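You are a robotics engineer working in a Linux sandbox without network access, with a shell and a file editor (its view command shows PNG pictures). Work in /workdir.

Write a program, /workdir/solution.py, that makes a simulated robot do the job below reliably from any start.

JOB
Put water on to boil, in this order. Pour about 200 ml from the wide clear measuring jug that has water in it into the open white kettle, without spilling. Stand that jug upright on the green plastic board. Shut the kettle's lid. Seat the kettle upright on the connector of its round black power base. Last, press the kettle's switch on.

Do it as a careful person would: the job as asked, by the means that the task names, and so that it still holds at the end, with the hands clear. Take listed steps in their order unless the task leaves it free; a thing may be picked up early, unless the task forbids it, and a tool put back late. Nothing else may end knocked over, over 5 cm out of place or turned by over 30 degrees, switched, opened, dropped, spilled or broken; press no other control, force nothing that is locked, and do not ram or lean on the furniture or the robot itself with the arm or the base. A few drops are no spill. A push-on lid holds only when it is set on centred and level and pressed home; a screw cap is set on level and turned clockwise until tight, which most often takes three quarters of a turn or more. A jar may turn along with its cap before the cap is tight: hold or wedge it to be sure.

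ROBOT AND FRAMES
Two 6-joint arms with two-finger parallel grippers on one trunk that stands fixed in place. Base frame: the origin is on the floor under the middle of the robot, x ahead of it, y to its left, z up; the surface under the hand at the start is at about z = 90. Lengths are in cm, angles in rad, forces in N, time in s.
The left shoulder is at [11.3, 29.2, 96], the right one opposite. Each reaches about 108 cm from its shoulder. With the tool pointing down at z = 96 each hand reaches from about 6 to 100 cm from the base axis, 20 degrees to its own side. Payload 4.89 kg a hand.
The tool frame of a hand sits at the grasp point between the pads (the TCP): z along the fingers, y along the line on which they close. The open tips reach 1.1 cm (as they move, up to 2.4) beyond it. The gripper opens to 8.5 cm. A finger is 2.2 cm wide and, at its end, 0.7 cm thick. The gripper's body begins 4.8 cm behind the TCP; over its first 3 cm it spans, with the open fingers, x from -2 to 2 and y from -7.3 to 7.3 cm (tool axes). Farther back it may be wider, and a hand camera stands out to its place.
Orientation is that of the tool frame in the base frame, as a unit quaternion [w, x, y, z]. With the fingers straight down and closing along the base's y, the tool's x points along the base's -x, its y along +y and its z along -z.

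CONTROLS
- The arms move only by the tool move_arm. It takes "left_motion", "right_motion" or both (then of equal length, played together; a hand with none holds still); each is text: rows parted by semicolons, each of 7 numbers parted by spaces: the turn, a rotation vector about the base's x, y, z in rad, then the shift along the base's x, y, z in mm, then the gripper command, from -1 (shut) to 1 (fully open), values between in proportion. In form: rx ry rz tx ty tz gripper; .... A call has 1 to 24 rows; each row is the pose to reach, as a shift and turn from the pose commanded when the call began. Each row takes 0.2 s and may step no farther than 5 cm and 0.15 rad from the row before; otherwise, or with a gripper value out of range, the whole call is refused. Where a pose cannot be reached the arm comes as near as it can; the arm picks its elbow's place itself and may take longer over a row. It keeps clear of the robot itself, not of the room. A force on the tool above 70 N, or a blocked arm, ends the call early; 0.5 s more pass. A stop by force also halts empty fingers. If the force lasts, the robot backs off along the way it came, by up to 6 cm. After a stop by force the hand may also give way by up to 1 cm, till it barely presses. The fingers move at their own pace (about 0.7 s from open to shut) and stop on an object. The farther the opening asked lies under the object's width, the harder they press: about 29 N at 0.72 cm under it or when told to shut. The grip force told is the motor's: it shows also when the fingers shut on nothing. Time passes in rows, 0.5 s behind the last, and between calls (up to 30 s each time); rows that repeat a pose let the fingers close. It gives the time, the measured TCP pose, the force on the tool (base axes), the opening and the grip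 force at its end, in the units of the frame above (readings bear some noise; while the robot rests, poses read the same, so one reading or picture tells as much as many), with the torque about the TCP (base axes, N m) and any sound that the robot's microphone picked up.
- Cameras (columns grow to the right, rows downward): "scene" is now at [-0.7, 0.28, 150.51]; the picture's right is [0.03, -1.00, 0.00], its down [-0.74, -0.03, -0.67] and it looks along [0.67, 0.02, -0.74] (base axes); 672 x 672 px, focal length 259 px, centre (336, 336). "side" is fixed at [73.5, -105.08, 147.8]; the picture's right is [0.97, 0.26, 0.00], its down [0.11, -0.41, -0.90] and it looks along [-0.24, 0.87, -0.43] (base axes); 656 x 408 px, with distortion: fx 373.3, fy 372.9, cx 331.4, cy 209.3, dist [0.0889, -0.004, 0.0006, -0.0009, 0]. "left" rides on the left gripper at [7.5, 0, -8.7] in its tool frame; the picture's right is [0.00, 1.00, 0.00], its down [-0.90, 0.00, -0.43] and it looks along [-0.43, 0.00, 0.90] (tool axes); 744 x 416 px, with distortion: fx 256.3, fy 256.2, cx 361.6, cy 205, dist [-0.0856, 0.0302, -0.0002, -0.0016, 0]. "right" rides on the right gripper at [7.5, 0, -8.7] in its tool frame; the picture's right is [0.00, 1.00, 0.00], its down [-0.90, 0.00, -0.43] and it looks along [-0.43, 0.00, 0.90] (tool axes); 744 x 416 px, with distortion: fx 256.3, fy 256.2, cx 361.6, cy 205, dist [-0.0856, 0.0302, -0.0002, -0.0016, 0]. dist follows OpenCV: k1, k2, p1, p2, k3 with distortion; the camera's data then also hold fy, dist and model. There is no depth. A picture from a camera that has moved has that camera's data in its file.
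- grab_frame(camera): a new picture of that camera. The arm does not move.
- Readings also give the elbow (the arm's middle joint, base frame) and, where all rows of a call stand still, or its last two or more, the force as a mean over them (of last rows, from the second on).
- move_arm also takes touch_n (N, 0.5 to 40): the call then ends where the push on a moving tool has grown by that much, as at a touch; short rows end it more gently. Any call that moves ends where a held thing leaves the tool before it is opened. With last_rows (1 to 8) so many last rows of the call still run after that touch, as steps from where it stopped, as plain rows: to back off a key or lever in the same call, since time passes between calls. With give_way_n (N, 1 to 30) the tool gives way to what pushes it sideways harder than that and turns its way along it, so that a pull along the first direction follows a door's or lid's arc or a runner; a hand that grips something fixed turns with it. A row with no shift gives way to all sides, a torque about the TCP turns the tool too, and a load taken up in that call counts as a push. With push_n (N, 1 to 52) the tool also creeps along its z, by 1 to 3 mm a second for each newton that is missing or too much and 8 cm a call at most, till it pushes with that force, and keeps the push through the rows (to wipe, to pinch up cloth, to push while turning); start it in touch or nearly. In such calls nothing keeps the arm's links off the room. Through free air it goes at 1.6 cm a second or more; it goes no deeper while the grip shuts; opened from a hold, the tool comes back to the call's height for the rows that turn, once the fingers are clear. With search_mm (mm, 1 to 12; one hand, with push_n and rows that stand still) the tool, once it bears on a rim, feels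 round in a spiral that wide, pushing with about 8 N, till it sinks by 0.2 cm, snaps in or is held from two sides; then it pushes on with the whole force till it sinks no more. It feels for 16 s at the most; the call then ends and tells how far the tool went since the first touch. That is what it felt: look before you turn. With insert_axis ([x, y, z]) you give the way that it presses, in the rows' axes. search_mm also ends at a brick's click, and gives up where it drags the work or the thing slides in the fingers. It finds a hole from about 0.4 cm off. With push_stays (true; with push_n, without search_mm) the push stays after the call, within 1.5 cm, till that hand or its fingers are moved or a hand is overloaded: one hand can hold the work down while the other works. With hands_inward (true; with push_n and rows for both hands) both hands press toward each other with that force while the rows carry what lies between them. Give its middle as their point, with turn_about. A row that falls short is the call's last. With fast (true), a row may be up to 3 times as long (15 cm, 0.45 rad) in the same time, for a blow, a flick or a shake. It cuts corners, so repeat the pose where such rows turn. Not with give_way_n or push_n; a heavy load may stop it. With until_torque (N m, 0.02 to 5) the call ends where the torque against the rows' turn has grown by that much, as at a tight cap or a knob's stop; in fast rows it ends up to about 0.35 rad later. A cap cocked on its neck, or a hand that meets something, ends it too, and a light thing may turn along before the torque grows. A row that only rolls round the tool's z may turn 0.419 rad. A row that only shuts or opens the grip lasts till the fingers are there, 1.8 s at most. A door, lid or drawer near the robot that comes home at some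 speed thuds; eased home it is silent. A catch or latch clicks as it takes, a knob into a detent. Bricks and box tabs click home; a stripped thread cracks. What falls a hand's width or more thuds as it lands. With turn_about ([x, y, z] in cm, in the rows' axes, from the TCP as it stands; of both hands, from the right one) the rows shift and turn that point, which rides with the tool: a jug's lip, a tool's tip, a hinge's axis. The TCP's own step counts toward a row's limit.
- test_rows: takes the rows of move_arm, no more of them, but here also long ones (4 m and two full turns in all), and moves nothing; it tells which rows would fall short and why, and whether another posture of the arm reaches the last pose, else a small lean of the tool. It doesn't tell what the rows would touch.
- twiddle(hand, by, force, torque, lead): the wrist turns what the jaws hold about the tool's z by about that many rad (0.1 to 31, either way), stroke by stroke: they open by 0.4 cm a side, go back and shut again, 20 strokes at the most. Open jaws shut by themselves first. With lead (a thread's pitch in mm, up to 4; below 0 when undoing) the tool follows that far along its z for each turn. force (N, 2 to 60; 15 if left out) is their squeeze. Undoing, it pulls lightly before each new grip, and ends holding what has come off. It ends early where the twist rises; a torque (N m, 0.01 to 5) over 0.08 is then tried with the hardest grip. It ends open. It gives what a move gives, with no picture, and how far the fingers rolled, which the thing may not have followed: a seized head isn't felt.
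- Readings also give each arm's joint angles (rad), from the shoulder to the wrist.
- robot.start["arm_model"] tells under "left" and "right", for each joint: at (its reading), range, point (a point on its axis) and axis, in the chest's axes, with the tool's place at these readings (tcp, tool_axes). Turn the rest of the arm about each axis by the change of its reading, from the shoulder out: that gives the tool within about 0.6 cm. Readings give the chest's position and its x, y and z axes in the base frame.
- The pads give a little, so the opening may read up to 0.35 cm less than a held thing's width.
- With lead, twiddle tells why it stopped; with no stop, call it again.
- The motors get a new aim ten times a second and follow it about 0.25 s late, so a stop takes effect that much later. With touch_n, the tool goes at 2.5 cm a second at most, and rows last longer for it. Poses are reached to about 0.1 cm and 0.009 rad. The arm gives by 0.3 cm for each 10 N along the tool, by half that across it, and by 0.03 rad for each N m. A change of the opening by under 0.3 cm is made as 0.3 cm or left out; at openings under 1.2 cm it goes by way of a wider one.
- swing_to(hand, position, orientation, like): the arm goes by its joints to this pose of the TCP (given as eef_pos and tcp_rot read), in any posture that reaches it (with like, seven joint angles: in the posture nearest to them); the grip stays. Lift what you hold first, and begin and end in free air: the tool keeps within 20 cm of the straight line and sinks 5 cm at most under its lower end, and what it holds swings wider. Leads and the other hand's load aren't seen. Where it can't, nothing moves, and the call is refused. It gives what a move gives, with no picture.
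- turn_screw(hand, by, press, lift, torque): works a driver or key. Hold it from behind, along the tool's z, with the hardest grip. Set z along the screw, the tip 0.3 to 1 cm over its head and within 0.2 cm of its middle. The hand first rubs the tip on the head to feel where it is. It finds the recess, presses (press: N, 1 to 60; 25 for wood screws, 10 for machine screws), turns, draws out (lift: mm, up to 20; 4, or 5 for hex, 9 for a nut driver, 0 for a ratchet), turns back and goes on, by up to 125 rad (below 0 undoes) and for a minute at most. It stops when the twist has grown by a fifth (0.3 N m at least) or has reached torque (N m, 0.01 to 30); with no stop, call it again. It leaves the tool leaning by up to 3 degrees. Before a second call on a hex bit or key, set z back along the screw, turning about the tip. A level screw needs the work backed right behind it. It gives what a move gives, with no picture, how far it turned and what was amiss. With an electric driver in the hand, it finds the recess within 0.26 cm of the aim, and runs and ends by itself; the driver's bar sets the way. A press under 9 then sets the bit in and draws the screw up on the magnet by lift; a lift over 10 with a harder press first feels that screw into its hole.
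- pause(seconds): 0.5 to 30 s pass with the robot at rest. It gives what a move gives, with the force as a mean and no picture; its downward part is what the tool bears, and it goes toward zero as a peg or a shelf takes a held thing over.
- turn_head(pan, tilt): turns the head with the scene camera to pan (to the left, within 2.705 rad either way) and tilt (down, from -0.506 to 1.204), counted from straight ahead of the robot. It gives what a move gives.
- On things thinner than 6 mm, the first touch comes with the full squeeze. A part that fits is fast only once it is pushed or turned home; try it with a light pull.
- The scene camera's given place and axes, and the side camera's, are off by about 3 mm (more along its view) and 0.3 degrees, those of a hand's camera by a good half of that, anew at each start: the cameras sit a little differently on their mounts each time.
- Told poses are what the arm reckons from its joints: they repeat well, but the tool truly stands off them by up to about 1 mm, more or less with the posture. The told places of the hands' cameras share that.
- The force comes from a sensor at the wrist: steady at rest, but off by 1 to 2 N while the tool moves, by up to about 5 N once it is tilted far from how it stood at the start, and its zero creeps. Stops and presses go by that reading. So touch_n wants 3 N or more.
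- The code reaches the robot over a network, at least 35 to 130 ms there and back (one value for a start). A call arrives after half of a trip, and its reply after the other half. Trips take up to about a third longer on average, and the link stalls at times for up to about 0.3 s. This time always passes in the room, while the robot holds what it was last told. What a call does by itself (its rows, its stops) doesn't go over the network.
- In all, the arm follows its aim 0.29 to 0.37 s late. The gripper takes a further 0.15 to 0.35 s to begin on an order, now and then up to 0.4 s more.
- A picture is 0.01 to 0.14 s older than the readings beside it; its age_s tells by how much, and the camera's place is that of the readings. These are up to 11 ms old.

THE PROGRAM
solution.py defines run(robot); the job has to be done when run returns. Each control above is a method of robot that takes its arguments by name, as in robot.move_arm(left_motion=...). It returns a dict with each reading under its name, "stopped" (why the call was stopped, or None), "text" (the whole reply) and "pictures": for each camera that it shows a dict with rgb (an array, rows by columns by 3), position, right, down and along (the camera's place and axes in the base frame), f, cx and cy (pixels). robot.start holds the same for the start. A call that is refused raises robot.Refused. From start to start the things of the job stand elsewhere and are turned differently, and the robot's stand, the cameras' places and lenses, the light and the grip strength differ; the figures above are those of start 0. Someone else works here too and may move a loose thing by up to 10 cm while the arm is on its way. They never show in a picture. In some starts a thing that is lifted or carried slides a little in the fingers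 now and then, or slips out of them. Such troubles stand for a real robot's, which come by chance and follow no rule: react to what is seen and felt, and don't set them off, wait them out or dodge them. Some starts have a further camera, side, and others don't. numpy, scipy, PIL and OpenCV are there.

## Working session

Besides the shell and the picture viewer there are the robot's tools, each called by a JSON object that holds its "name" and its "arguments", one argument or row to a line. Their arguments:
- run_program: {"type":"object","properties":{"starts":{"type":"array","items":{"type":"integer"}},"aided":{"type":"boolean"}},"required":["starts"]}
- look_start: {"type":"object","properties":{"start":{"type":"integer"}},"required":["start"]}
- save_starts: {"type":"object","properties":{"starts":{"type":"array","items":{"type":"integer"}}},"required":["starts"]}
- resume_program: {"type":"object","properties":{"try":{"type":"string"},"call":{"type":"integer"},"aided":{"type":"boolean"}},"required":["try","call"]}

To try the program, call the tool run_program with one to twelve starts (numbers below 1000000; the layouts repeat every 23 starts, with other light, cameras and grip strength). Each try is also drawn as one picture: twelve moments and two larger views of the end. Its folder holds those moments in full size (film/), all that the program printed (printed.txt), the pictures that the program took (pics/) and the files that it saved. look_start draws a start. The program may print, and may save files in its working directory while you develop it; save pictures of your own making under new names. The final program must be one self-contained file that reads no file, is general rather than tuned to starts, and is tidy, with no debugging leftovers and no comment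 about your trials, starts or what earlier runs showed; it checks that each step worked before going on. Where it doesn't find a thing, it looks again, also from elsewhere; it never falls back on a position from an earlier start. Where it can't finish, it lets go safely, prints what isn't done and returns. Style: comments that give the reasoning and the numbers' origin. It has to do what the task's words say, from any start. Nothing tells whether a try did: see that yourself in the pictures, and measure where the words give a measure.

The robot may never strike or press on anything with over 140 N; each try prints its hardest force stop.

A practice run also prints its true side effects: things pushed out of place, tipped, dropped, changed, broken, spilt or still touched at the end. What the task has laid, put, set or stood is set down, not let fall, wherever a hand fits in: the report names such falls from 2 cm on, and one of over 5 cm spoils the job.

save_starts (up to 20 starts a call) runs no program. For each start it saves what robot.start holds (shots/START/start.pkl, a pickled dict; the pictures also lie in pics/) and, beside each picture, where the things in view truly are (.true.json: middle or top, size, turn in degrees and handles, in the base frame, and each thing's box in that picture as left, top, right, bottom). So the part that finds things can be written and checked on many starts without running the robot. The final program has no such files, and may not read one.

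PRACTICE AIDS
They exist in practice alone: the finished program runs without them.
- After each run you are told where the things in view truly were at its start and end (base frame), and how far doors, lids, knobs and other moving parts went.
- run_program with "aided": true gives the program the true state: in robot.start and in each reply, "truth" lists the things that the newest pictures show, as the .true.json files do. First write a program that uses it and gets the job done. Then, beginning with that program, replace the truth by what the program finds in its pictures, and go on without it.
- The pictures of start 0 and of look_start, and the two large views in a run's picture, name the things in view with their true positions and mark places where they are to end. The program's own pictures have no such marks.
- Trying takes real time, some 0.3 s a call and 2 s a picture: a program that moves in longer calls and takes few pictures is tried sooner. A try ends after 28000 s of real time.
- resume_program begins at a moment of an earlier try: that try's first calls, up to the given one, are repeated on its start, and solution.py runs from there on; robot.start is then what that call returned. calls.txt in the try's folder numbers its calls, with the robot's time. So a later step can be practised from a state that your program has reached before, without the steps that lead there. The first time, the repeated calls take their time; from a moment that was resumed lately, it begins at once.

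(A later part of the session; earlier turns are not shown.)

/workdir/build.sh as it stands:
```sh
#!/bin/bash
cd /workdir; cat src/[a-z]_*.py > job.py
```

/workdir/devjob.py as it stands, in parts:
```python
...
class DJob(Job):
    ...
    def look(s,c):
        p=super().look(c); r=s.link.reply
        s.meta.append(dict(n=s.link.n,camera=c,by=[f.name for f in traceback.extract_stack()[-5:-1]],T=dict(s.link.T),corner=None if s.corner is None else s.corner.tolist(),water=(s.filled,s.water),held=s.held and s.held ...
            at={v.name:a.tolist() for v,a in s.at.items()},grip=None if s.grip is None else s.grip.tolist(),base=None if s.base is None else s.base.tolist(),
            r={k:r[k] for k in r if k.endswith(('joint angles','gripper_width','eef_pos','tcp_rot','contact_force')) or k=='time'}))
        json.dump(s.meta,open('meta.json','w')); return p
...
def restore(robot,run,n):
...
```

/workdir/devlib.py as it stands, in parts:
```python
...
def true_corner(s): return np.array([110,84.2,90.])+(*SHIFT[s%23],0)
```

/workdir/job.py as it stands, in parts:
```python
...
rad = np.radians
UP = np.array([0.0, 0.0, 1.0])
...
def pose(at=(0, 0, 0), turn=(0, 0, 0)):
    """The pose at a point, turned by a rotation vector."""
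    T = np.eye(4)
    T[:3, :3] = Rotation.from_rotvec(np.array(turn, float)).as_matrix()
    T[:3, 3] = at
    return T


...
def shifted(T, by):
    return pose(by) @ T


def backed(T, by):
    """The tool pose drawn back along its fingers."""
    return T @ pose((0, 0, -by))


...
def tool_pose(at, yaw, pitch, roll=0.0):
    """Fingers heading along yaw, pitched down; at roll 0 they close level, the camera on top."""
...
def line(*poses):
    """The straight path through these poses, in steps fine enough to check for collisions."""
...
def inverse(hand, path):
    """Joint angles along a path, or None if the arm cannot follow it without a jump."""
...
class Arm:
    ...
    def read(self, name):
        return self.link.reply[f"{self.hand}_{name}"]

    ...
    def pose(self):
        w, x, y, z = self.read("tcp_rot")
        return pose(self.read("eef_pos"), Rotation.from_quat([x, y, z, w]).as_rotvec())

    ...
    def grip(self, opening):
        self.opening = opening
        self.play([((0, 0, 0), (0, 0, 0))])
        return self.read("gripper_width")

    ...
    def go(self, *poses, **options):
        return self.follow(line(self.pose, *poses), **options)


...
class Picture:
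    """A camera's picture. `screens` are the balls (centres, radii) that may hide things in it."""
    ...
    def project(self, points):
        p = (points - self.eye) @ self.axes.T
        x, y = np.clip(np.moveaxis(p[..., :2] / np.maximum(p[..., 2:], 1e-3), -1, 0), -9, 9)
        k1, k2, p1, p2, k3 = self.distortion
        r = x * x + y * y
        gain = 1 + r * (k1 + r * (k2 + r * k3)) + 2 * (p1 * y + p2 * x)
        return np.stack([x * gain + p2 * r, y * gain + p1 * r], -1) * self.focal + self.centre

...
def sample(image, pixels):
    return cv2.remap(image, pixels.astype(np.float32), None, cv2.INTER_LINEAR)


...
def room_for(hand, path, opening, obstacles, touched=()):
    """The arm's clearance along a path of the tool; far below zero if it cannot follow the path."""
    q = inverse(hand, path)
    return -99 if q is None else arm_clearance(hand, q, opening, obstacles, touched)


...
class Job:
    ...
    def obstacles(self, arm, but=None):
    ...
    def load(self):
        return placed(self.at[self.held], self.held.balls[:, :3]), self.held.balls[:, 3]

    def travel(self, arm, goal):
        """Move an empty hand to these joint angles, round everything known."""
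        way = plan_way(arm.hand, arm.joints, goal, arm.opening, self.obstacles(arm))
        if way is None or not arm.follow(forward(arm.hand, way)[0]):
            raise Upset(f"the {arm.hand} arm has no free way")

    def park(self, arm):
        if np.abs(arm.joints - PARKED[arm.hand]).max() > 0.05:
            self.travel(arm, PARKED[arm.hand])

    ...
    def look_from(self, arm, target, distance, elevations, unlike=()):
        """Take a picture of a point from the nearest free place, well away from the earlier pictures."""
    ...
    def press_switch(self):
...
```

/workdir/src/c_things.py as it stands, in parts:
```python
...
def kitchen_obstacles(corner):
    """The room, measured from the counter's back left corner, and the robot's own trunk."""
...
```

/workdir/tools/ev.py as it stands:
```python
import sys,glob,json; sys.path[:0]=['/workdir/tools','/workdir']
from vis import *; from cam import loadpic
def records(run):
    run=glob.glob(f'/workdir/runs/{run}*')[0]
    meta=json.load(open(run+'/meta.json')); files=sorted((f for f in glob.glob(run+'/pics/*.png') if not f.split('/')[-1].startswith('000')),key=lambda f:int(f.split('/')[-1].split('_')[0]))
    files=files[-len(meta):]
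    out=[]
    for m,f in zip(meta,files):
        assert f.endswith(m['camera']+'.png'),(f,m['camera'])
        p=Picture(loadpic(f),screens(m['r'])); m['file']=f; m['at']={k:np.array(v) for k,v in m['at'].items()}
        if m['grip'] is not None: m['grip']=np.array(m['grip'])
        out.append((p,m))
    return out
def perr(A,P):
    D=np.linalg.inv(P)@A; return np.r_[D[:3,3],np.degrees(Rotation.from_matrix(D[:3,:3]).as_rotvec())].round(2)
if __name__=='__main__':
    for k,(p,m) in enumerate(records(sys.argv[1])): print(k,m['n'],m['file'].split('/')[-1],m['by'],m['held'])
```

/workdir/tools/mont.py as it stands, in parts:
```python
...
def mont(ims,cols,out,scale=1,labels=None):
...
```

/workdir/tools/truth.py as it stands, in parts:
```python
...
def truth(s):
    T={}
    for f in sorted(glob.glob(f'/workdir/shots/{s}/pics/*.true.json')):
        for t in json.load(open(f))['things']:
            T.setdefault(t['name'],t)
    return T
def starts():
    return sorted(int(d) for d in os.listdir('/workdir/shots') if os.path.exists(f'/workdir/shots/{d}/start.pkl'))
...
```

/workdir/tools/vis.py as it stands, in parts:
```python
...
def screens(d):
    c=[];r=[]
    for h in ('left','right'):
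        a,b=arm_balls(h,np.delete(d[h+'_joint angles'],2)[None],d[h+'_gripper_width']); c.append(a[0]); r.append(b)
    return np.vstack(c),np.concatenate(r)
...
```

```bash
cd /workdir; export OMP_NUM_THREADS=1; ./build.sh; python tools/ev.py 010_start3; cat tools/vis.py tools/mont.py tools/truth.py; ls shots; python - <<'E'
import sys; sys.path[:0]=['tools','.']
from truth import *
T=truth(3)
for k,v in T.items(): print(k,v)
E
```

```text
0 3 004_left.png ['run', 'pour', 'sight_from_above', 'look_from'] None
1 4 005_scene.png ['<module>', 'run', 'pour', 'sight_from_above'] None
2 7 009_left.png ['run', 'pour', 'take', 'take'] None
3 10 013_left.png ['run', 'pour', 'take', 'take'] None
4 13 016_left.png ['take', 'take', 'check_hold', 'check_hold'] the jug
5 16 020_left.png ['measure_water', 'measure_water', 'check_hold', 'check_hold'] the jug
6 18 023_scene.png ['_run_code', '<module>', 'run', 'pour'] the jug
7 19 024_left.png ['measure_water', 'measure_water', 'check_hold', 'check_hold'] the jug
8 21 027_scene.png ['_run_code', '<module>', 'run', 'pour'] the jug
9 22 028_left.png ['measure_water', 'measure_water', 'check_hold', 'check_hold'] the jug
10 26 034_left.png ['run', 'pour', 'check_hold', 'check_hold'] the jug
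11 29 038_left.png ['run', 'pour', 'check_hold', 'check_hold'] the jug
12 31 040_left.png ['measure_water', 'measure_water', 'check_hold', 'check_hold'] the jug
13 34 044_left.png ['measure_water', 'measure_water', 'check_hold', 'check_hold'] the jug
14 37 048_left.png ['stand_jug_on_board', 'set_down', 'check_hold', 'check_hold'] the jug
15 42 055_left.png ['_run_code', '<module>', 'run', 'stand_jug_on_board'] None
16 44 058_left.png ['run', 'shut_lid', 'sight_from_above', 'look_from'] None
17 45 059_scene.png ['<module>', 'run', 'shut_lid', 'sight_from_above'] None
18 48 063_left.png ['_run_code', '<module>', 'run', 'shut_lid'] None
19 53 069_left.png ['_run_code', '<module>', 'run', 'shut_lid'] None
20 57 075_right.png ['run', 'seat_kettle', 'find_base', 'look_from'] None
21 62 081_left.png ['run', 'seat_kettle', 'sight_from_above', 'look_from'] None
22 63 082_scene.png ['<module>', 'run', 'seat_kettle', 'sight_from_above'] None
23 66 085_left.png ['run', 'seat_kettle', 'take', 'take'] None
24 69 089_left.png ['run', 'seat_kettle', 'take', 'take'] None
25 72 093_left.png ['take', 'take', 'check_hold', 'check_hold'] the kettle
import sys,time; sys.path[:0]=['/workdir/tools','/workdir']
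from truth import *; from devlib import *; from mont import *
from functools import partial
def screens(d):
    c=[];r=[]
    for h in ('left','right'):
        a,b=arm_balls(h,np.delete(d[h+'_joint angles'],2)[None],d[h+'_gripper_width']); c.append(a[0]); r.append(b)
    return np.vstack(c),np.concatenate(r)
def pics(s,names=('scene','left','right')):
    d=load(s); return [Picture(d['pictures'][n],screens(d)) for n in names]
def draw(p,outline,T,size=90,k=3,centre=(0,0,10),gamma=1):
    rows=outline(point(np.linalg.inv(T),p.eye)); P=placed(T,rows[:,:3]); ok=p.shows(P); uv=p.project(P); c=np.round(np.clip(p.project(point(T,centre)),0,744))
    M=np.array([[k,0,k*(size-c[0])],[0,k,k*(size-c[1])]],float)
    im=cv2.warpAffine((255*(p.rgb[:,:,::-1]/255)**gamma).astype(np.uint8),M,(2*size*k,2*size*k),flags=cv2.INTER_CUBIC)
    for (u,v),o,r in zip(uv,ok,rows):
        if o: cv2.circle(im,(int(round(k*(u-c[0]+size))),int(round(k*(v-c[1]+size)))),1,{1:(0,0,255),-1:(0,255,0),0:(0,255,255),2:(255,0,255)}[int(r[6])],-1)
    return im
def err(T,P): return np.round(np.r_[T[:2,3]-P[:2,3],np.degrees(wrap(yaw_of(T)-yaw_of(P)))],2)
if __name__=='__main__':
    names=sys.argv[1].split(','); ims=[];lab=[]
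    for s in (list(map(int,sys.argv[2:])) or starts()):
        P=pics(s,names); T=truth(s); o=[]; t=time.time()
        for n,ol in (('measuring jug',jug_outline),('kettle',partial(kettle_outline,lid_angle=LID_OPEN))):
            F,r=find_vessel(ol,(32,-28),(64,68),90,P); o+=[err(F,true_pose(T,n)),round(r,2)]
            ims.append(draw(P[-1 if n!='kettle' or len(P)<3 else 1],ol,F,80,2)); lab.append(s)
        print(s,*o,round(time.time()-t,1),flush=True)
    mont(ims[:20],4,'/workdir/viz/m1.png',1,lab)
import sys,cv2,numpy as np
def mont(ims,cols,out,scale=1,labels=None):
    ims=[cv2.resize(i,None,fx=scale,fy=scale,interpolation=cv2.INTER_CUBIC if scale>1 else cv2.INTER_AREA) for i in ims]
    h=max(i.shape[0] for i in ims); w=max(i.shape[1] for i in ims)
    rows=(len(ims)+cols-1)//cols
    M=np.zeros((rows*h,cols*w,3),np.uint8)
    for k,i in enumerate(ims):
        r,c=divmod(k,cols); M[r*h:r*h+i.shape[0],c*w:c*w+i.shape[1]]=i
        if labels: cv2.putText(M,str(labels[k]),(c*w+4,r*h+16),0,0.55,(0,0,255),2)
    cv2.imwrite(out,M)
import json,glob,os,pickle,numpy as np
def truth(s):
    T={}
    for f in sorted(glob.glob(f'/workdir/shots/{s}/pics/*.true.json')):
        for t in json.load(open(f))['things']:
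            T.setdefault(t['name'],t)
    return T
def starts():
    return sorted(int(d) for d in os.listdir('/workdir/shots') if os.path.exists(f'/workdir/shots/{d}/start.pkl'))
def load(s):
    return pickle.load(open(f'/workdir/shots/{s}/start.pkl','rb'))
if __name__=='__main__':
    for s in starts():
        T=truth(s); d=load(s)
        print('==',s, list(d['pictures']), d['left_eef_pos'], d['right_eef_pos'], d['chest position'], d['head pan, tilt'], d['pictures']['scene']['f'], d['pictures']['left']['f'],d['pictures']['left']['rgb'].shape)
        for n,t in T.items():
            print('   ',n,{k:v for k,v in t.items() if k not in('name','box','moves','tilt')})
0
1
10
11
13
14
15
16
17
18
19
2
20
21
22
23
24
25
26
27
28
29
3
32
33
34
36
37
38
39
4
6
9
measuring jug {'name': 'measuring jug', 'centre': [49.2, 14.1, 97.2], 'size': [17.3, 12.0, 14.5], 'yaw': -67.0, 'tilt': 0, 'foot_top_z': [90.0, 104.5], 'handles': [[52.4, 6.8, 98.0]], 'box': [204, 189, 292, 265]}
kettle {'name': 'kettle', 'centre': [47.4, 53.6, 99.8], 'size': [21.9, 15.6, 19.6], 'yaw': 67.0, 'tilt': 0, 'foot_top_z': [90.0, 109.6], 'handles': [[51.1, 62.2, 101.3]], 'box': [391, 166, 506, 282]}
plastic board {'name': 'plastic board', 'centre': [50.2, -29.0, 90.5], 'size': [38.0, 26.0, 1.1], 'yaw': -90.0, 'tilt': 0, 'foot_top_z': [90.0, 91.1], 'box': [-36, 161, 181, 264]}
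kettle lid {'name': 'kettle lid', 'centre': [48.2, 55.6, 115.6], 'handles': [[49.1, 57.5, 117.6]], 'moves': 'turns', 'axis': [-0.92, 0.39, 0.0], 'pivot': [48.6, 56.4, 109.9], 'now': 81.8, 'shut_open': [0.0, 82.0], 'box': [488, 250, 537, 306]}
kettle base {'name': 'kettle base', 'centre': [98.6, 11.1, 91.1], 'size': [17.9, 17.9, 2.3], 'yaw': 163.0, 'tilt': 0, 'foot_top_z': [90.0, 92.3], 'box': [251, 331, 311, 374]}
kettle switch {'name': 'kettle switch', 'centre': [57.3, 52.1, 92.2], 'handles': [[57.8, 52.1, 92.6]], 'moves': 'turns', 'axis': [-0.12, 0.99, 0.0], 'pivot': [53.4, 51.6, 92.2], 'now': 0.0, 'shut_open': [0.0, 14.0]}
```

```bash
cd /workdir; export OMP_NUM_THREADS=1; python - <<'E'
import sys; sys.path[:0]=['tools','.']
from vis import *
ims=[];lab=[]
for s in [x for x in starts() if x<23]+[28]:
    d=load(s); T=truth(s); c=np.array(T['kettle base']['centre']); p=Picture(d['pictures']['scene'],screens(d))
    u,v=p.project(c); k=5; size=40
    M=np.array([[k,0,k*(size-u)],[0,k,k*(size-v)]],float)
    im=cv2.warpAffine((255*(p.rgb[:,:,::-1]/255)**.6).astype(np.uint8),M,(2*size*k,int(1.4*size*k)),flags=cv2.INTER_CUBIC)
    ims.append(im); lab.append(f"{s} yaw{T['kettle base']['yaw']} t{T['kettle base']['tilt']}")
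    print(s,T['kettle base'], np.round(c-true_corner(s),1))
mont(ims,4,'viz/m1.png',1,lab)
E
```

```text
0 {'name': 'kettle base', 'centre': [98.9, 17.9, 91.1], 'size': [17.9, 17.9, 2.3], 'yaw': 24.0, 'tilt': 0, 'foot_top_z': [90.0, 92.3], 'box': [251, 319, 315, 366]} [-11.1 -66.3   1.1]
1 {'name': 'kettle base', 'centre': [97.3, 11.8, 91.1], 'size': [17.9, 17.9, 2.3], 'yaw': -172.0, 'tilt': 0, 'foot_top_z': [90.0, 92.3], 'box': [236, 309, 301, 358]} [-12.7 -72.4   1.1]
2 {'name': 'kettle base', 'centre': [93.6, 4.2, 91.1], 'size': [17.9, 17.9, 2.3], 'yaw': 86.0, 'tilt': 0, 'foot_top_z': [90.0, 92.3], 'box': [246, 310, 293, 355]} [-11.4 -80.    1.1]
3 {'name': 'kettle base', 'centre': [98.6, 11.1, 91.1], 'size': [17.9, 17.9, 2.3], 'yaw': 163.0, 'tilt': 0, 'foot_top_z': [90.0, 92.3], 'box': [251, 331, 311, 374]} [-16.4 -78.1   1.1]
4 {'name': 'kettle base', 'centre': [98.0, 3.8, 91.1], 'size': [17.9, 17.9, 2.3], 'yaw': -90.0, 'tilt': 0, 'foot_top_z': [90.0, 92.3], 'box': [277, 330, 339, 375]} [-17.  -75.4   1.1]
6 {'name': 'kettle base', 'centre': [92.8, 11.2, 91.1], 'size': [17.9, 17.9, 2.3], 'yaw': -76.0, 'tilt': 0, 'foot_top_z': [90.0, 92.3], 'box': [241, 306, 290, 354]} [-17.2 -78.    1.1]
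9 {'name': 'kettle base', 'centre': [97.6, 7.5, 91.1], 'size': [17.9, 17.9, 2.3], 'yaw': -152.0, 'tilt': 0, 'foot_top_z': [90.0, 92.3], 'box': [249, 324, 313, 370]} [-12.4 -76.7   1.1]
10 {'name': 'kettle base', 'centre': [97.5, 14.1, 91.1], 'size': [17.9, 17.9, 2.3], 'yaw': -16.0, 'tilt': 0, 'foot_top_z': [90.0, 92.3], 'box': [272, 321, 335, 367]} [-13.5 -69.1   1.1]
11 {'name': 'kettle base', 'centre': [91.6, 3.5, 91.1], 'size': [17.9, 17.9, 2.3], 'yaw': 121.0, 'tilt': 0, 'foot_top_z': [90.0, 92.3], 'box': [278, 312, 344, 360]} [-13.4 -75.7   1.1]
13 {'name': 'kettle base', 'centre': [98.2, 17.7, 91.5], 'size': [17.9, 17.9, 2.3], 'yaw': 100.0, 'tilt': 3, 'foot_top_z': [89.9, 93.1], 'box': [323, 316, 381, 356]} [-12.3 -66.5   1.5]
14 {'name': 'kettle base', 'centre': [103.3, 17.6, 91.1], 'size': [17.9, 17.9, 2.3], 'yaw': -145.0, 'tilt': 0, 'foot_top_z': [90.0, 92.3], 'box': [296, 318, 354, 361]} [-11.7 -66.6   1.1]
15 {'name': 'kettle base', 'centre': [92.2, 6.4, 91.1], 'size': [17.9, 17.9, 2.3], 'yaw': -4.0, 'tilt': 0, 'foot_top_z': [90.0, 92.3], 'box': [245, 301, 297, 346]} [-17.8 -72.8   1.1]
16 {'name': 'kettle base', 'centre': [94.9, 1.1, 91.5], 'size': [17.9, 17.9, 2.3], 'yaw': -108.0, 'tilt': 2, 'foot_top_z': [89.8, 93.1], 'box': [252, 297, 302, 345]} [-15.1 -78.1   1.5]
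17 {'name': 'kettle base', 'centre': [90.5, 7.4, 91.1], 'size': [17.9, 17.9, 2.3], 'yaw': -44.0, 'tilt': 0, 'foot_top_z': [90.0, 92.3], 'box': [235, 300, 280, 345]} [-14.5 -76.8   1.1]
18 {'name': 'kettle base', 'centre': [95.5, 3.7, 91.1], 'size': [17.9, 17.9, 2.3], 'yaw': 163.0, 'tilt': 0, 'foot_top_z': [90.0, 92.3], 'box': [279, 307, 338, 351]} [-14.5 -75.5   1.1]
19 {'name': 'kettle base', 'centre': [95.1, 6.0, 91.1], 'size': [17.9, 17.9, 2.3], 'yaw': 83.0, 'tilt': 0, 'foot_top_z': [90.0, 92.3], 'box': [246, 306, 296, 349]} [-14.9 -78.2   1.1]
20 {'name': 'kettle base', 'centre': [97.6, 26.3, 91.1], 'size': [17.9, 17.9, 2.3], 'yaw': 96.0, 'tilt': 0, 'foot_top_z': [90.0, 92.3], 'box': [304, 322, 362, 364]} [-12.4 -62.9   1.1]
21 {'name': 'kettle base', 'centre': [96.1, 21.4, 91.1], 'size': [17.9, 17.9, 2.3], 'yaw': -12.0, 'tilt': 0, 'foot_top_z': [90.0, 92.3], 'box': [282, 322, 340, 365]} [-13.9 -67.8   1.1]
22 {'name': 'kettle base', 'centre': [96.8, 11.4, 91.1], 'size': [17.9, 17.9, 2.3], 'yaw': -73.0, 'tilt': 0, 'foot_top_z': [90.0, 92.3], 'box': [248, 324, 306, 366]} [-13.2 -72.8   1.1]
28 {'name': 'kettle base', 'centre': [98.9, 15.8, 91.1], 'size': [17.9, 17.9, 2.3], 'yaw': 173.0, 'tilt': 0, 'foot_top_z': [90.0, 92.3], 'box': [284, 317, 346, 363]} [-11.1 -63.4   1.1]
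```

View /workdir/viz/m1.png

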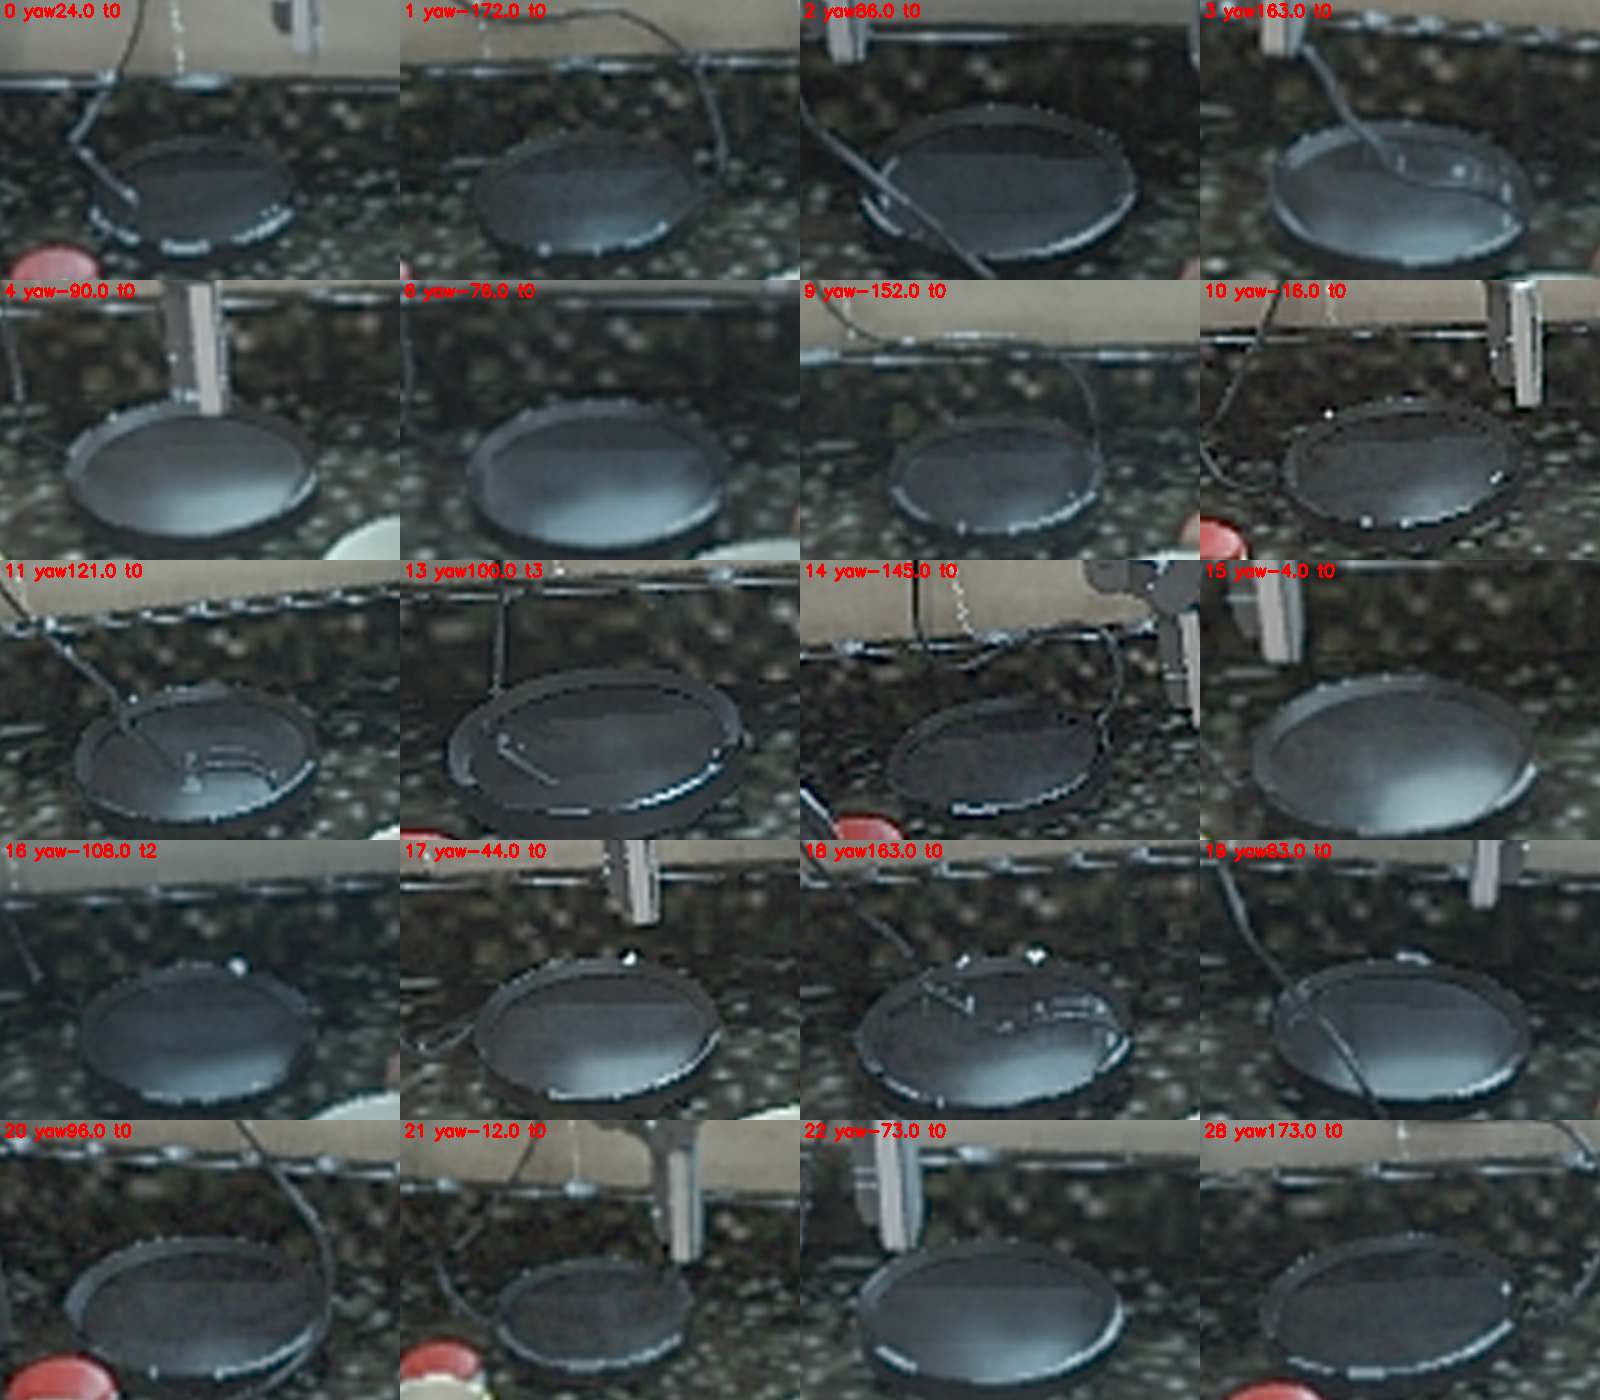

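View /workdir/runs/010_start3/pics/075_right.png

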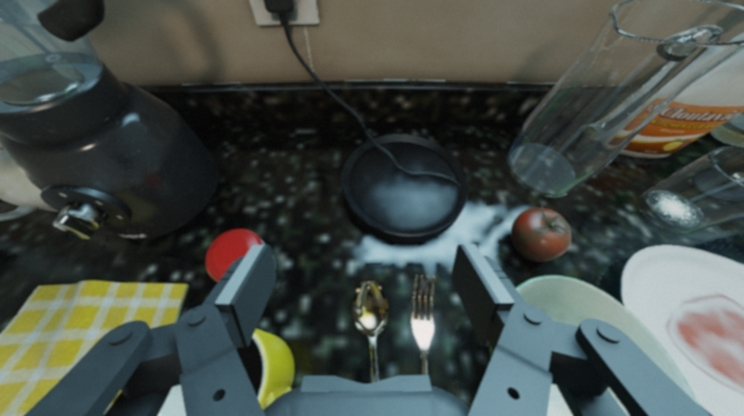

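```bash
cd /workdir; cat > solution.py <<'E'
import sys; sys.path.insert(0,'/workdir')
from devjob import *
def run(robot):
    j=restore(robot,'010_start3',63)
    try:
        j.press_switch()
    except Exception: traceback.print_exc(file=sys.stdout)
    j.look('scene'); print(j.link.T['kettle switch'])
    b=j.base[:3,3]
    for arm in (j.left,j.right):
        arm.grip(8.5)
        pics=[]
        for d,e in ((24,(75,65,55)),(30,(70,60))):
            pics+=j.look_from(arm,b+2*UP,d,e,pics)
            print(arm.hand,pics[-1].eye-b)
        j.park(arm)
E
```

```text
(no output)
```

{"name": "resume_program", "arguments": {
  "try": "010_start3",
  "call": 63,
  "aided": true
}}

```text
start 3: the program ran to its end; ended at 225 s after 23 calls; force stops 0; side effects: none; picture: runs/014_start3/film.png
truly, at the start (base frame, cm): measuring jug middle [49.2, 14.1, 97.2], turned -67.0 degrees; kettle middle [47.4, 53.6, 99.8], turned 67.0 degrees; plastic board middle [50.2, -29.0, 90.5], turned -90.0 degrees; kettle lid middle [48.2, 55.6, 115.6], turned to 81.8 degrees (shut 0.0, open 82.0); kettle base middle [98.6, 11.1, 91.1], turned 163.0 degrees; kettle switch middle [57.3, 52.1, 92.2], turned to 0.0 degrees (shut 0.0, open 14.0)
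truly, at the end (base frame, cm): measuring jug middle [49.0, -28.6, 98.3], turned 166.0 degrees; kettle middle [47.4, 53.6, 99.8], turned 67.0 degrees; plastic board middle [50.2, -29.0, 90.5], turned -90.0 degrees; kettle lid middle [46.3, 51.0, 109.9], turned to -0.0 degrees (shut 0.0, open 82.0); kettle base middle [98.6, 11.1, 91.1], turned 163.0 degrees
truly, parts that move: kettle lid turns from 0 (shut) to 82 (open) degrees: 81.8 at the start, -0 to 81.8 on the way, -0 at the end; kettle switch turns from 0 (shut) to 14 (open) degrees: 0 at the start, 0 to 14 on the way, 0 at the end; kitchen scale tare button slides from 0 (shut) to 2 (open) mm: -0 at the start, -0 to -0 on the way, -0 at the end; blender speed dial turns from 0 (shut) to 120 (open) degrees: 0 at the start, 0 to 0 on the way, 0 at the end; dial turns from 0 (shut) to 355 (open) degrees: 0 at the start, 0 to 0 on the way, 0 at the end
   [7] t=177.7 stopped in row 13 (left hand): the force on the tool changed by as much as was asked; the commanded pose now lies on the row's line, as far along as the tool got ['heard: click'] [57.71, 51.61, 94.03] [0.9, 0.3, 2.9]
   [9] t=180.7 None ['heard: click'] [60.72, 52.06, 101.77] [0.2, -0.7, 0.5]
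{'name': 'kettle switch', 'centre': [57.3, 52.1, 92.2], 'handles': [[57.8, 52.1, 92.6]], 'moves': 'turns', 'axis': [-0.12, 0.99, 0.0], 'pivot': [53.4, 51.6, 92.2], 'now': 0.0, 'shut_open': [0.0, 14.0]}
left [-8.75  4.97 23.8 ]
left [-8.75  4.97 23.8 ]
right [-10.1   -0.    23.81]
right [-10.1   -0.    23.81]
```

```bash
cd /workdir; export OMP_NUM_THREADS=1; ls runs/014_start3/pics | grep png; python - <<'E'
import sys; sys.path[:0]=['tools','.']
from ev import *
R=records('014'); ims=[]
for p,m in R[-2:]:
    b=np.array(m['T']['kettle base']['centre']); b[2]=91.9
    g=np.stack(np.meshgrid(np.arange(14,-14,-.05),np.arange(14,-14,-.05),[0],indexing='ij'),-1)[:,:,0]+b
    ims.append((255*(sample(p.rgb,p.project(g))[:,:,::-1]/255)**.6).astype(np.uint8))
ims=[(255*(p.rgb[:,:,::-1]/255)**.7).astype(np.uint8) for p,m in R[-2:]]+ims
mont(ims,2,'viz/m1.png')
E
```

```text
085_scene.png
088_left.png
091_left.png
094_left.png
097_left.png
100_scene.png
103_left.png
110_right.png
```

View /workdir/viz/m1.png

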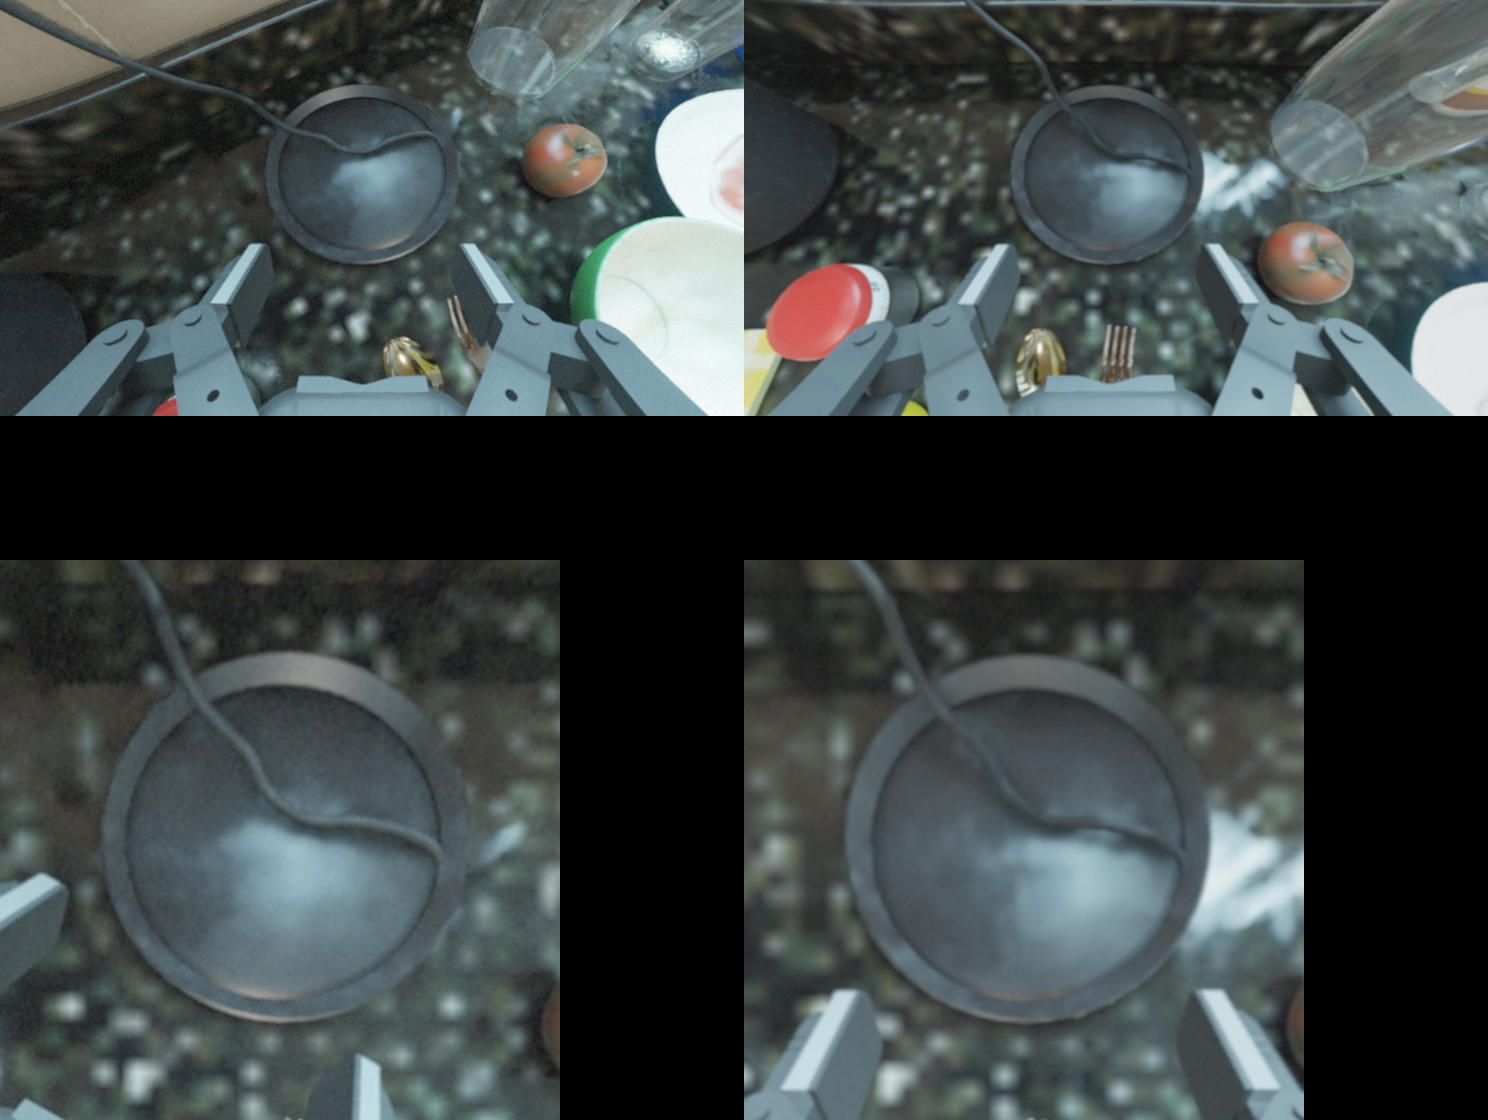

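```bash
cd /workdir; cat > solution.py <<'E'
import sys; sys.path.insert(0,'/workdir')
from devjob import *
def run(robot):
    j=restore(robot,'010_start3',63)
    j.park(j.left)
    b=np.array([98.6,11.1,90]); arm=j.right
    j.look_from(arm,b+2*UP,24,(75,65,55))
    def tool(tip,pitch):
        p=rad(pitch); return backed(tool_pose(tip+1.1*np.cos(p)*UP,rad(36),p),2.35)
    a=b+(4.2,1.5,1.7); e=b+(10,-3.5,2.6)
    for pitch in (80,70,60,55,50,45,40,35):
        path=line(*[tool(t,pitch) for t in (a+6*UP,a,a+4*UP,e+3*UP,e)])
        r=room_for('right',path,2.5,j.obstacles(arm)); print(pitch,r)
        if r>.5: break
    arm.grip(2.5)
    j.travel(arm,inverse('right',path[0])[0]); j.look('right')
    print(arm.go(tool(a+.6*UP,pitch),step=1)); print(arm.go(tool(a-.5*UP,pitch),step=.1,touch_n=3),arm.pose[:3,3]-tool(a,pitch)[:3,3])
    arm.go(shifted(arm.pose,.15*UP))
    j.look('right'); print('w',arm.grip(0)); j.look('right')
    for t in (a+4*UP,(a+e)/2+3.5*UP,e+3*UP,e):
        print(arm.go(tool(t,pitch),step=.5,touch_n=4),arm.read('gripper_width'),arm.read('contact_force')); j.look('right')
    arm.grip(2.5); arm.go(shifted(backed(arm.pose,6),3*UP),step=1); j.look('right')
    arm.grip(8.5); j.look_from(arm,b+2*UP,24,(75,65,55)); j.look('scene')
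E
```

```text
(no output)
```

{"name": "resume_program", "arguments": {
  "try": "010_start3",
  "call": 63,
  "aided": true
}}

```text
start 3: the program crashed; ended at 177 s after 5 calls; force stops 0; side effects: none; picture: runs/015_start3/film.png
truly, at the start (base frame, cm): measuring jug middle [49.2, 14.1, 97.2], turned -67.0 degrees; kettle middle [47.4, 53.6, 99.8], turned 67.0 degrees; plastic board middle [50.2, -29.0, 90.5], turned -90.0 degrees; kettle lid middle [48.2, 55.6, 115.6], turned to 81.8 degrees (shut 0.0, open 82.0); kettle base middle [98.6, 11.1, 91.1], turned 163.0 degrees; kettle switch middle [57.3, 52.1, 92.2], turned to 0.0 degrees (shut 0.0, open 14.0)
truly, at the end (base frame, cm): measuring jug middle [49.0, -28.6, 98.3], turned 166.0 degrees; kettle middle [47.4, 53.6, 99.8], turned 67.0 degrees; plastic board middle [50.2, -29.0, 90.5], turned -90.0 degrees; kettle lid middle [46.3, 51.0, 109.9], turned to -0.0 degrees (shut 0.0, open 82.0); kettle base middle [98.6, 11.1, 91.1], turned 163.0 degrees; used fork middle [75.0, 11.0, 91.1], turned -6.0 degrees; greasy spoon middle [75.0, 16.0, 90.9], turned 3.0 degrees; kettle base cord middle [105.3, 16.1, 96.2]; tomato middle [89.4, -5.2, 92.6]; porridge bowl middle [75.5, -1.5, 93.4], turned -90.0 degrees; dial middle [86.0, 31.0, 94.8], turned to 0.0 degrees (shut 0.0, open 355.0); kitchen timer middle [86.0, 31.0, 91.7], turned -90.0 degrees; mug of coffee middle [74.0, 26.5, 94.7], turned -120.0 degrees; water jug middle [103.0, -14.0, 100.5], turned -70.0 degrees; kettle base plug middle [113.8, 27.0, 110.0], turned -90.0 degrees; blender speed dial middle [88.7, 47.0, 98.5], turned to 0.0 degrees (shut 0.0, open 120.0)
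truly, parts that move: kettle lid turns from 0 (shut) to 82 (open) degrees: 81.8 at the start, -0 to 81.8 on the way, -0 at the end; kettle switch turns from 0 (shut) to 14 (open) degrees: 0 at the start, 0 to 0 on the way, 0 at the end; kitchen scale tare button slides from 0 (shut) to 2 (open) mm: -0 at the start, -0 to -0 on the way, -0 at the end; dial turns from 0 (shut) to 355 (open) degrees: 0 at the start, 0 to 0 on the way, 0 at the end; blender speed dial turns from 0 (shut) to 120 (open) degrees: 0 at the start, 0 to 0 on the way, 0 at the end
80 -99
70 -99
60 -99
55 -99
50 -99
45 -99
40 -99
35 -99
Traceback (most recent call last):
  File "solution.py", line 16, in run
    j.travel(arm,inverse('right',path[0])[0]); j.look('right')
                 ~~~~~~~~~~~~~~~~~~~~~~~~^^^
TypeError: 'NoneType' object is not subscriptable
```

```bash
cd /workdir; export OMP_NUM_THREADS=1; python - <<'E'
import sys; sys.path[:0]=['tools','.']
from ev import *
R=records('015'); 
ims=[(255*(p.rgb[20:330,160:580,::-1]/255)**.7).astype(np.uint8) for p,m in R[:-1]]
mont(ims,4,'viz/m1.png',1,list(range(20)))
E
```

```text
Traceback (most recent call last):
  File "<stdin>", line 5, in <module>
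  File "/workdir/tools/mont.py", line 4, in mont
    h=max(i.shape[0] for i in ims); w=max(i.shape[1] for i in ims)
ValueError: max() iterable argument is empty
```

View /workdir/viz/m1.png

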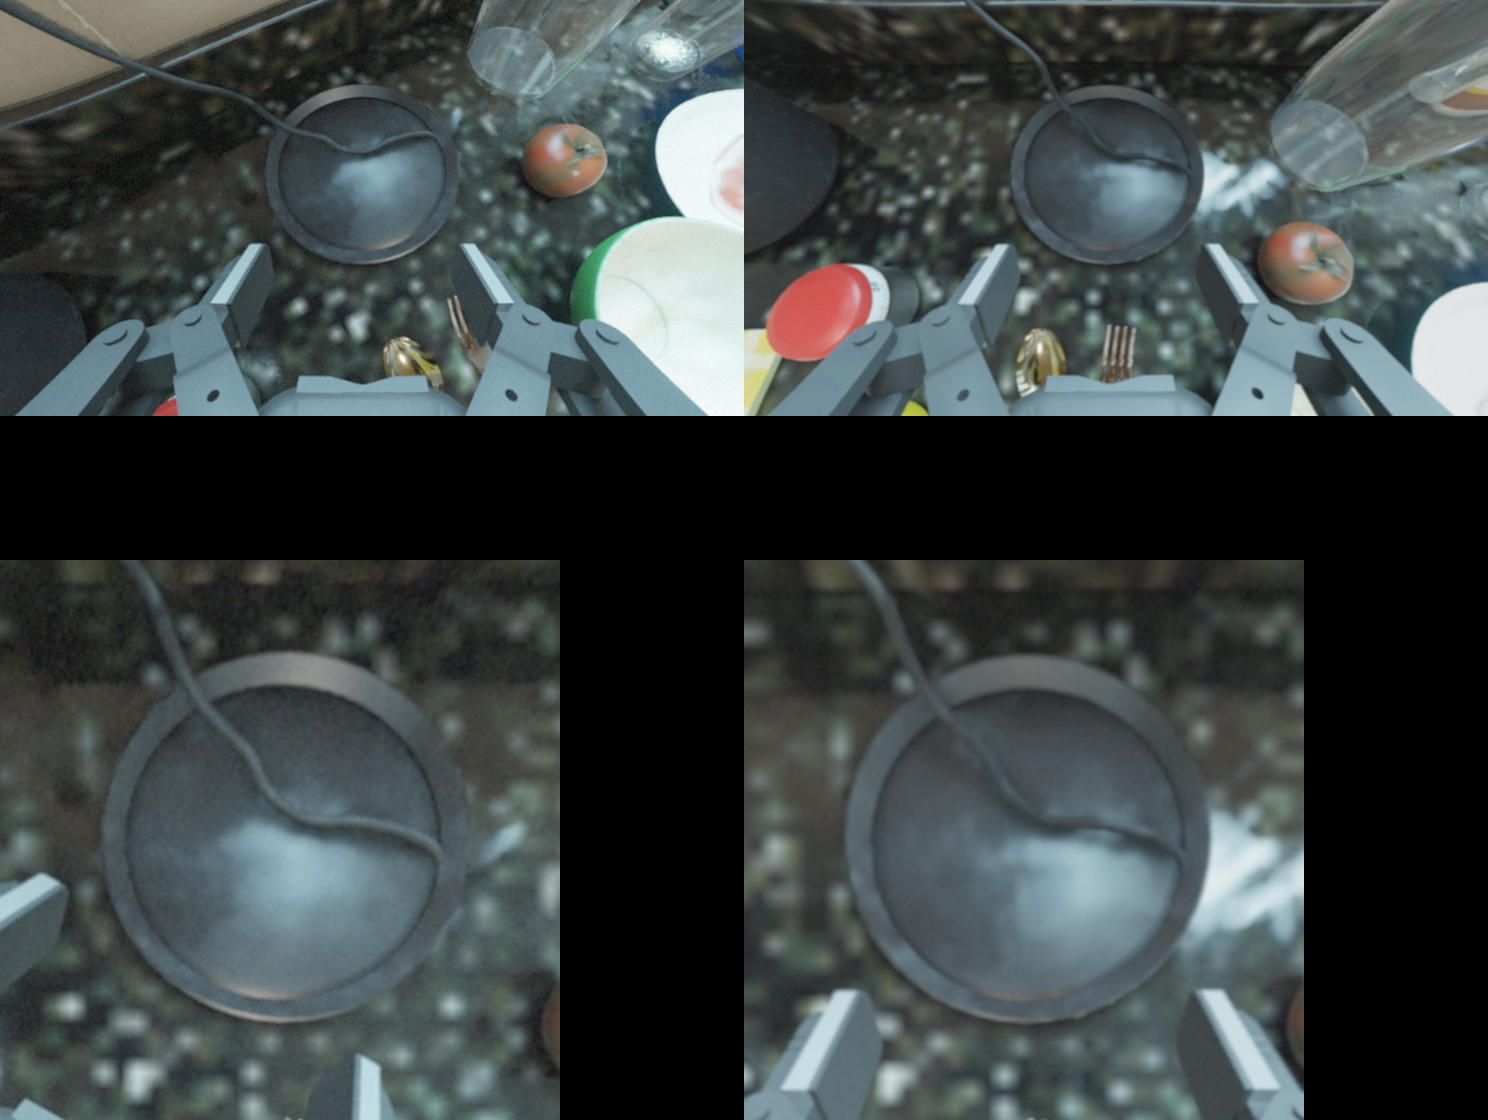

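```bash
cd /workdir; export OMP_NUM_THREADS=1; python - <<'E'
import sys; sys.path[:0]=['tools','.']
from devlib import *
b=np.array([98.6,11.1,90]); obs=kitchen_obstacles(true_corner(3))
def tool(tip,yaw,pitch,roll=0):
    p=rad(pitch); return backed(tool_pose(tip+1.1*np.cos(p)*UP,rad(yaw),p,roll),2.35)
for name,t in (('mid',(0,0,1.7)),('a',(4.2,1.5,1.7)),('e',(10,-3.5,2.6)),('e2',(8,-7,4)),('entry',(6.5,3.5,2.5))):
  for hand in ('left','right'):
    print(name,hand,[ (yaw,[ (p,round(room_for(hand,tool(b+t,yaw,p)[None],2.5,obs),1)) for p in range(85,10,-5) if room_for(hand,tool(b+t,yaw,p)[None],2.5,obs)>0][:1]) for yaw in range(-75,76,15)])
E
```

```text
mid left [(-75, []), (-60, [(55, np.float64(0.2))]), (-45, [(70, np.float64(1.1))]), (-30, [(70, np.float64(2.0))]), (-15, []), (0, [(70, np.float64(2.0))]), (15, [(65, np.float64(2.0))]), (30, [(60, np.float64(2.0))]), (45, [(40, np.float64(0.5))]), (60, []), (75, [])]
mid right [(-75, []), (-60, []), (-45, []), (-30, []), (-15, []), (0, []), (15, []), (30, []), (45, []), (60, []), (75, [])]
a left [(-75, []), (-60, []), (-45, [(45, np.float64(0.6))]), (-30, [(60, np.float64(0.1))]), (-15, []), (0, [(60, np.float64(2.0))]), (15, [(55, np.float64(2.1))]), (30, [(45, np.float64(0.9))]), (45, []), (60, []), (75, [])]
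a right [(-75, []), (-60, []), (-45, []), (-30, []), (-15, []), (0, []), (15, []), (30, []), (45, []), (60, []), (75, [])]
e left [(-75, []), (-60, []), (-45, []), (-30, []), (-15, []), (0, []), (15, []), (30, []), (45, []), (60, []), (75, [])]
e right [(-75, []), (-60, []), (-45, []), (-30, []), (-15, []), (0, []), (15, []), (30, []), (45, []), (60, []), (75, [])]
e2 left [(-75, []), (-60, []), (-45, []), (-30, []), (-15, []), (0, []), (15, []), (30, []), (45, []), (60, []), (75, [])]
e2 right [(-75, []), (-60, []), (-45, []), (-30, []), (-15, []), (0, []), (15, []), (30, []), (45, []), (60, []), (75, [])]
entry left [(-75, []), (-60, []), (-45, []), (-30, [(45, np.float64(0.4))]), (-15, []), (0, []), (15, [(50, np.float64(2.8))]), (30, []), (45, []), (60, []), (75, [])]
entry right [(-75, []), (-60, []), (-45, []), (-30, []), (-15, []), (0, []), (15, []), (30, []), (45, []), (60, []), (75, [])]
```

```bash
cd /workdir; export OMP_NUM_THREADS=1; python tools/ev.py 010_start0 | tail -14; python tools/ev.py 013 | tail -24; python - <<'E'
import sys; sys.path[:0]=['tools','.']
from ev import *
ims=[]
for run in ('010_start0','010_start1','013'):
    R=[(p,m) for p,m in records(run) if m['held']=='the kettle']
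    ims+=[(255*(p.rgb[:,:,::-1]/255)**.7).astype(np.uint8) for p,m in (R[-2:] if run!='013' else R[-6:-1])]
mont(ims,3,'viz/m1.png',.75,list(range(20)))
E
```

```text
19 53 068_left.png ['_run_code', '<module>', 'run', 'shut_lid'] None
20 56 072_right.png ['run', 'seat_kettle', 'find_base', 'look_from'] None
21 60 077_left.png ['run', 'seat_kettle', 'sight_from_above', 'look_from'] None
22 61 078_scene.png ['<module>', 'run', 'seat_kettle', 'sight_from_above'] None
23 64 081_left.png ['run', 'seat_kettle', 'take', 'take'] None
24 67 085_left.png ['run', 'seat_kettle', 'take', 'take'] None
25 70 089_left.png ['take', 'take', 'check_hold', 'check_hold'] the kettle
26 73 093_left.png ['run', 'seat_kettle', 'check_hold', 'check_hold'] the kettle
27 76 096_left.png ['_run_code', '<module>', 'run', 'seat_kettle'] the kettle
28 79 100_left.png ['_run_code', '<module>', 'run', 'seat_kettle'] None
29 82 103_left.png ['_run_code', '<module>', 'run', 'press_switch'] None
30 84 106_left.png ['_run_code', '<module>', 'run', 'press_switch'] None
31 87 109_left.png ['_run_code', '<module>', 'run', 'press_switch'] None
32 89 112_left.png ['_run_code', '<module>', 'run', 'press_switch'] None
0 3 088_left.png ['<module>', 'run', 'take', 'take'] None
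1 6 092_left.png ['<module>', 'run', 'take', 'take'] None
2 9 095_left.png ['take', 'take', 'check_hold', 'check_hold'] the kettle
3 11 097_left.png ['<module>', 'run', 'check_hold', 'check_hold'] the kettle
4 13 100_left.png ['<module>', 'run', 'check_hold', 'check_hold'] the kettle
5 15 102_left.png ['<module>', 'run', 'check_hold', 'check_hold'] the kettle
6 17 104_left.png ['<module>', 'run', 'check_hold', 'check_hold'] the kettle
7 21 109_left.png ['_run_module_as_main', '_run_code', '<module>', 'run'] the kettle
8 24 112_left.png ['_run_module_as_main', '_run_code', '<module>', 'run'] the kettle
9 30 119_left.png ['_run_module_as_main', '_run_code', '<module>', 'run'] the kettle
10 33 123_left.png ['_run_module_as_main', '_run_code', '<module>', 'run'] the kettle
11 39 130_left.png ['_run_module_as_main', '_run_code', '<module>', 'run'] the kettle
12 42 133_left.png ['_run_module_as_main', '_run_code', '<module>', 'run'] the kettle
13 49 141_left.png ['_run_module_as_main', '_run_code', '<module>', 'run'] the kettle
14 52 144_left.png ['_run_module_as_main', '_run_code', '<module>', 'run'] the kettle
15 55 148_left.png ['_run_module_as_main', '_run_code', '<module>', 'run'] None
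16 59 152_left.png ['_run_code', '<module>', 'run', 'press_switch'] None
17 61 154_left.png ['_run_code', '<module>', 'run', 'press_switch'] None
18 64 158_left.png ['_run_code', '<module>', 'run', 'press_switch'] None
19 66 160_left.png ['_run_code', '<module>', 'run', 'press_switch'] None
```

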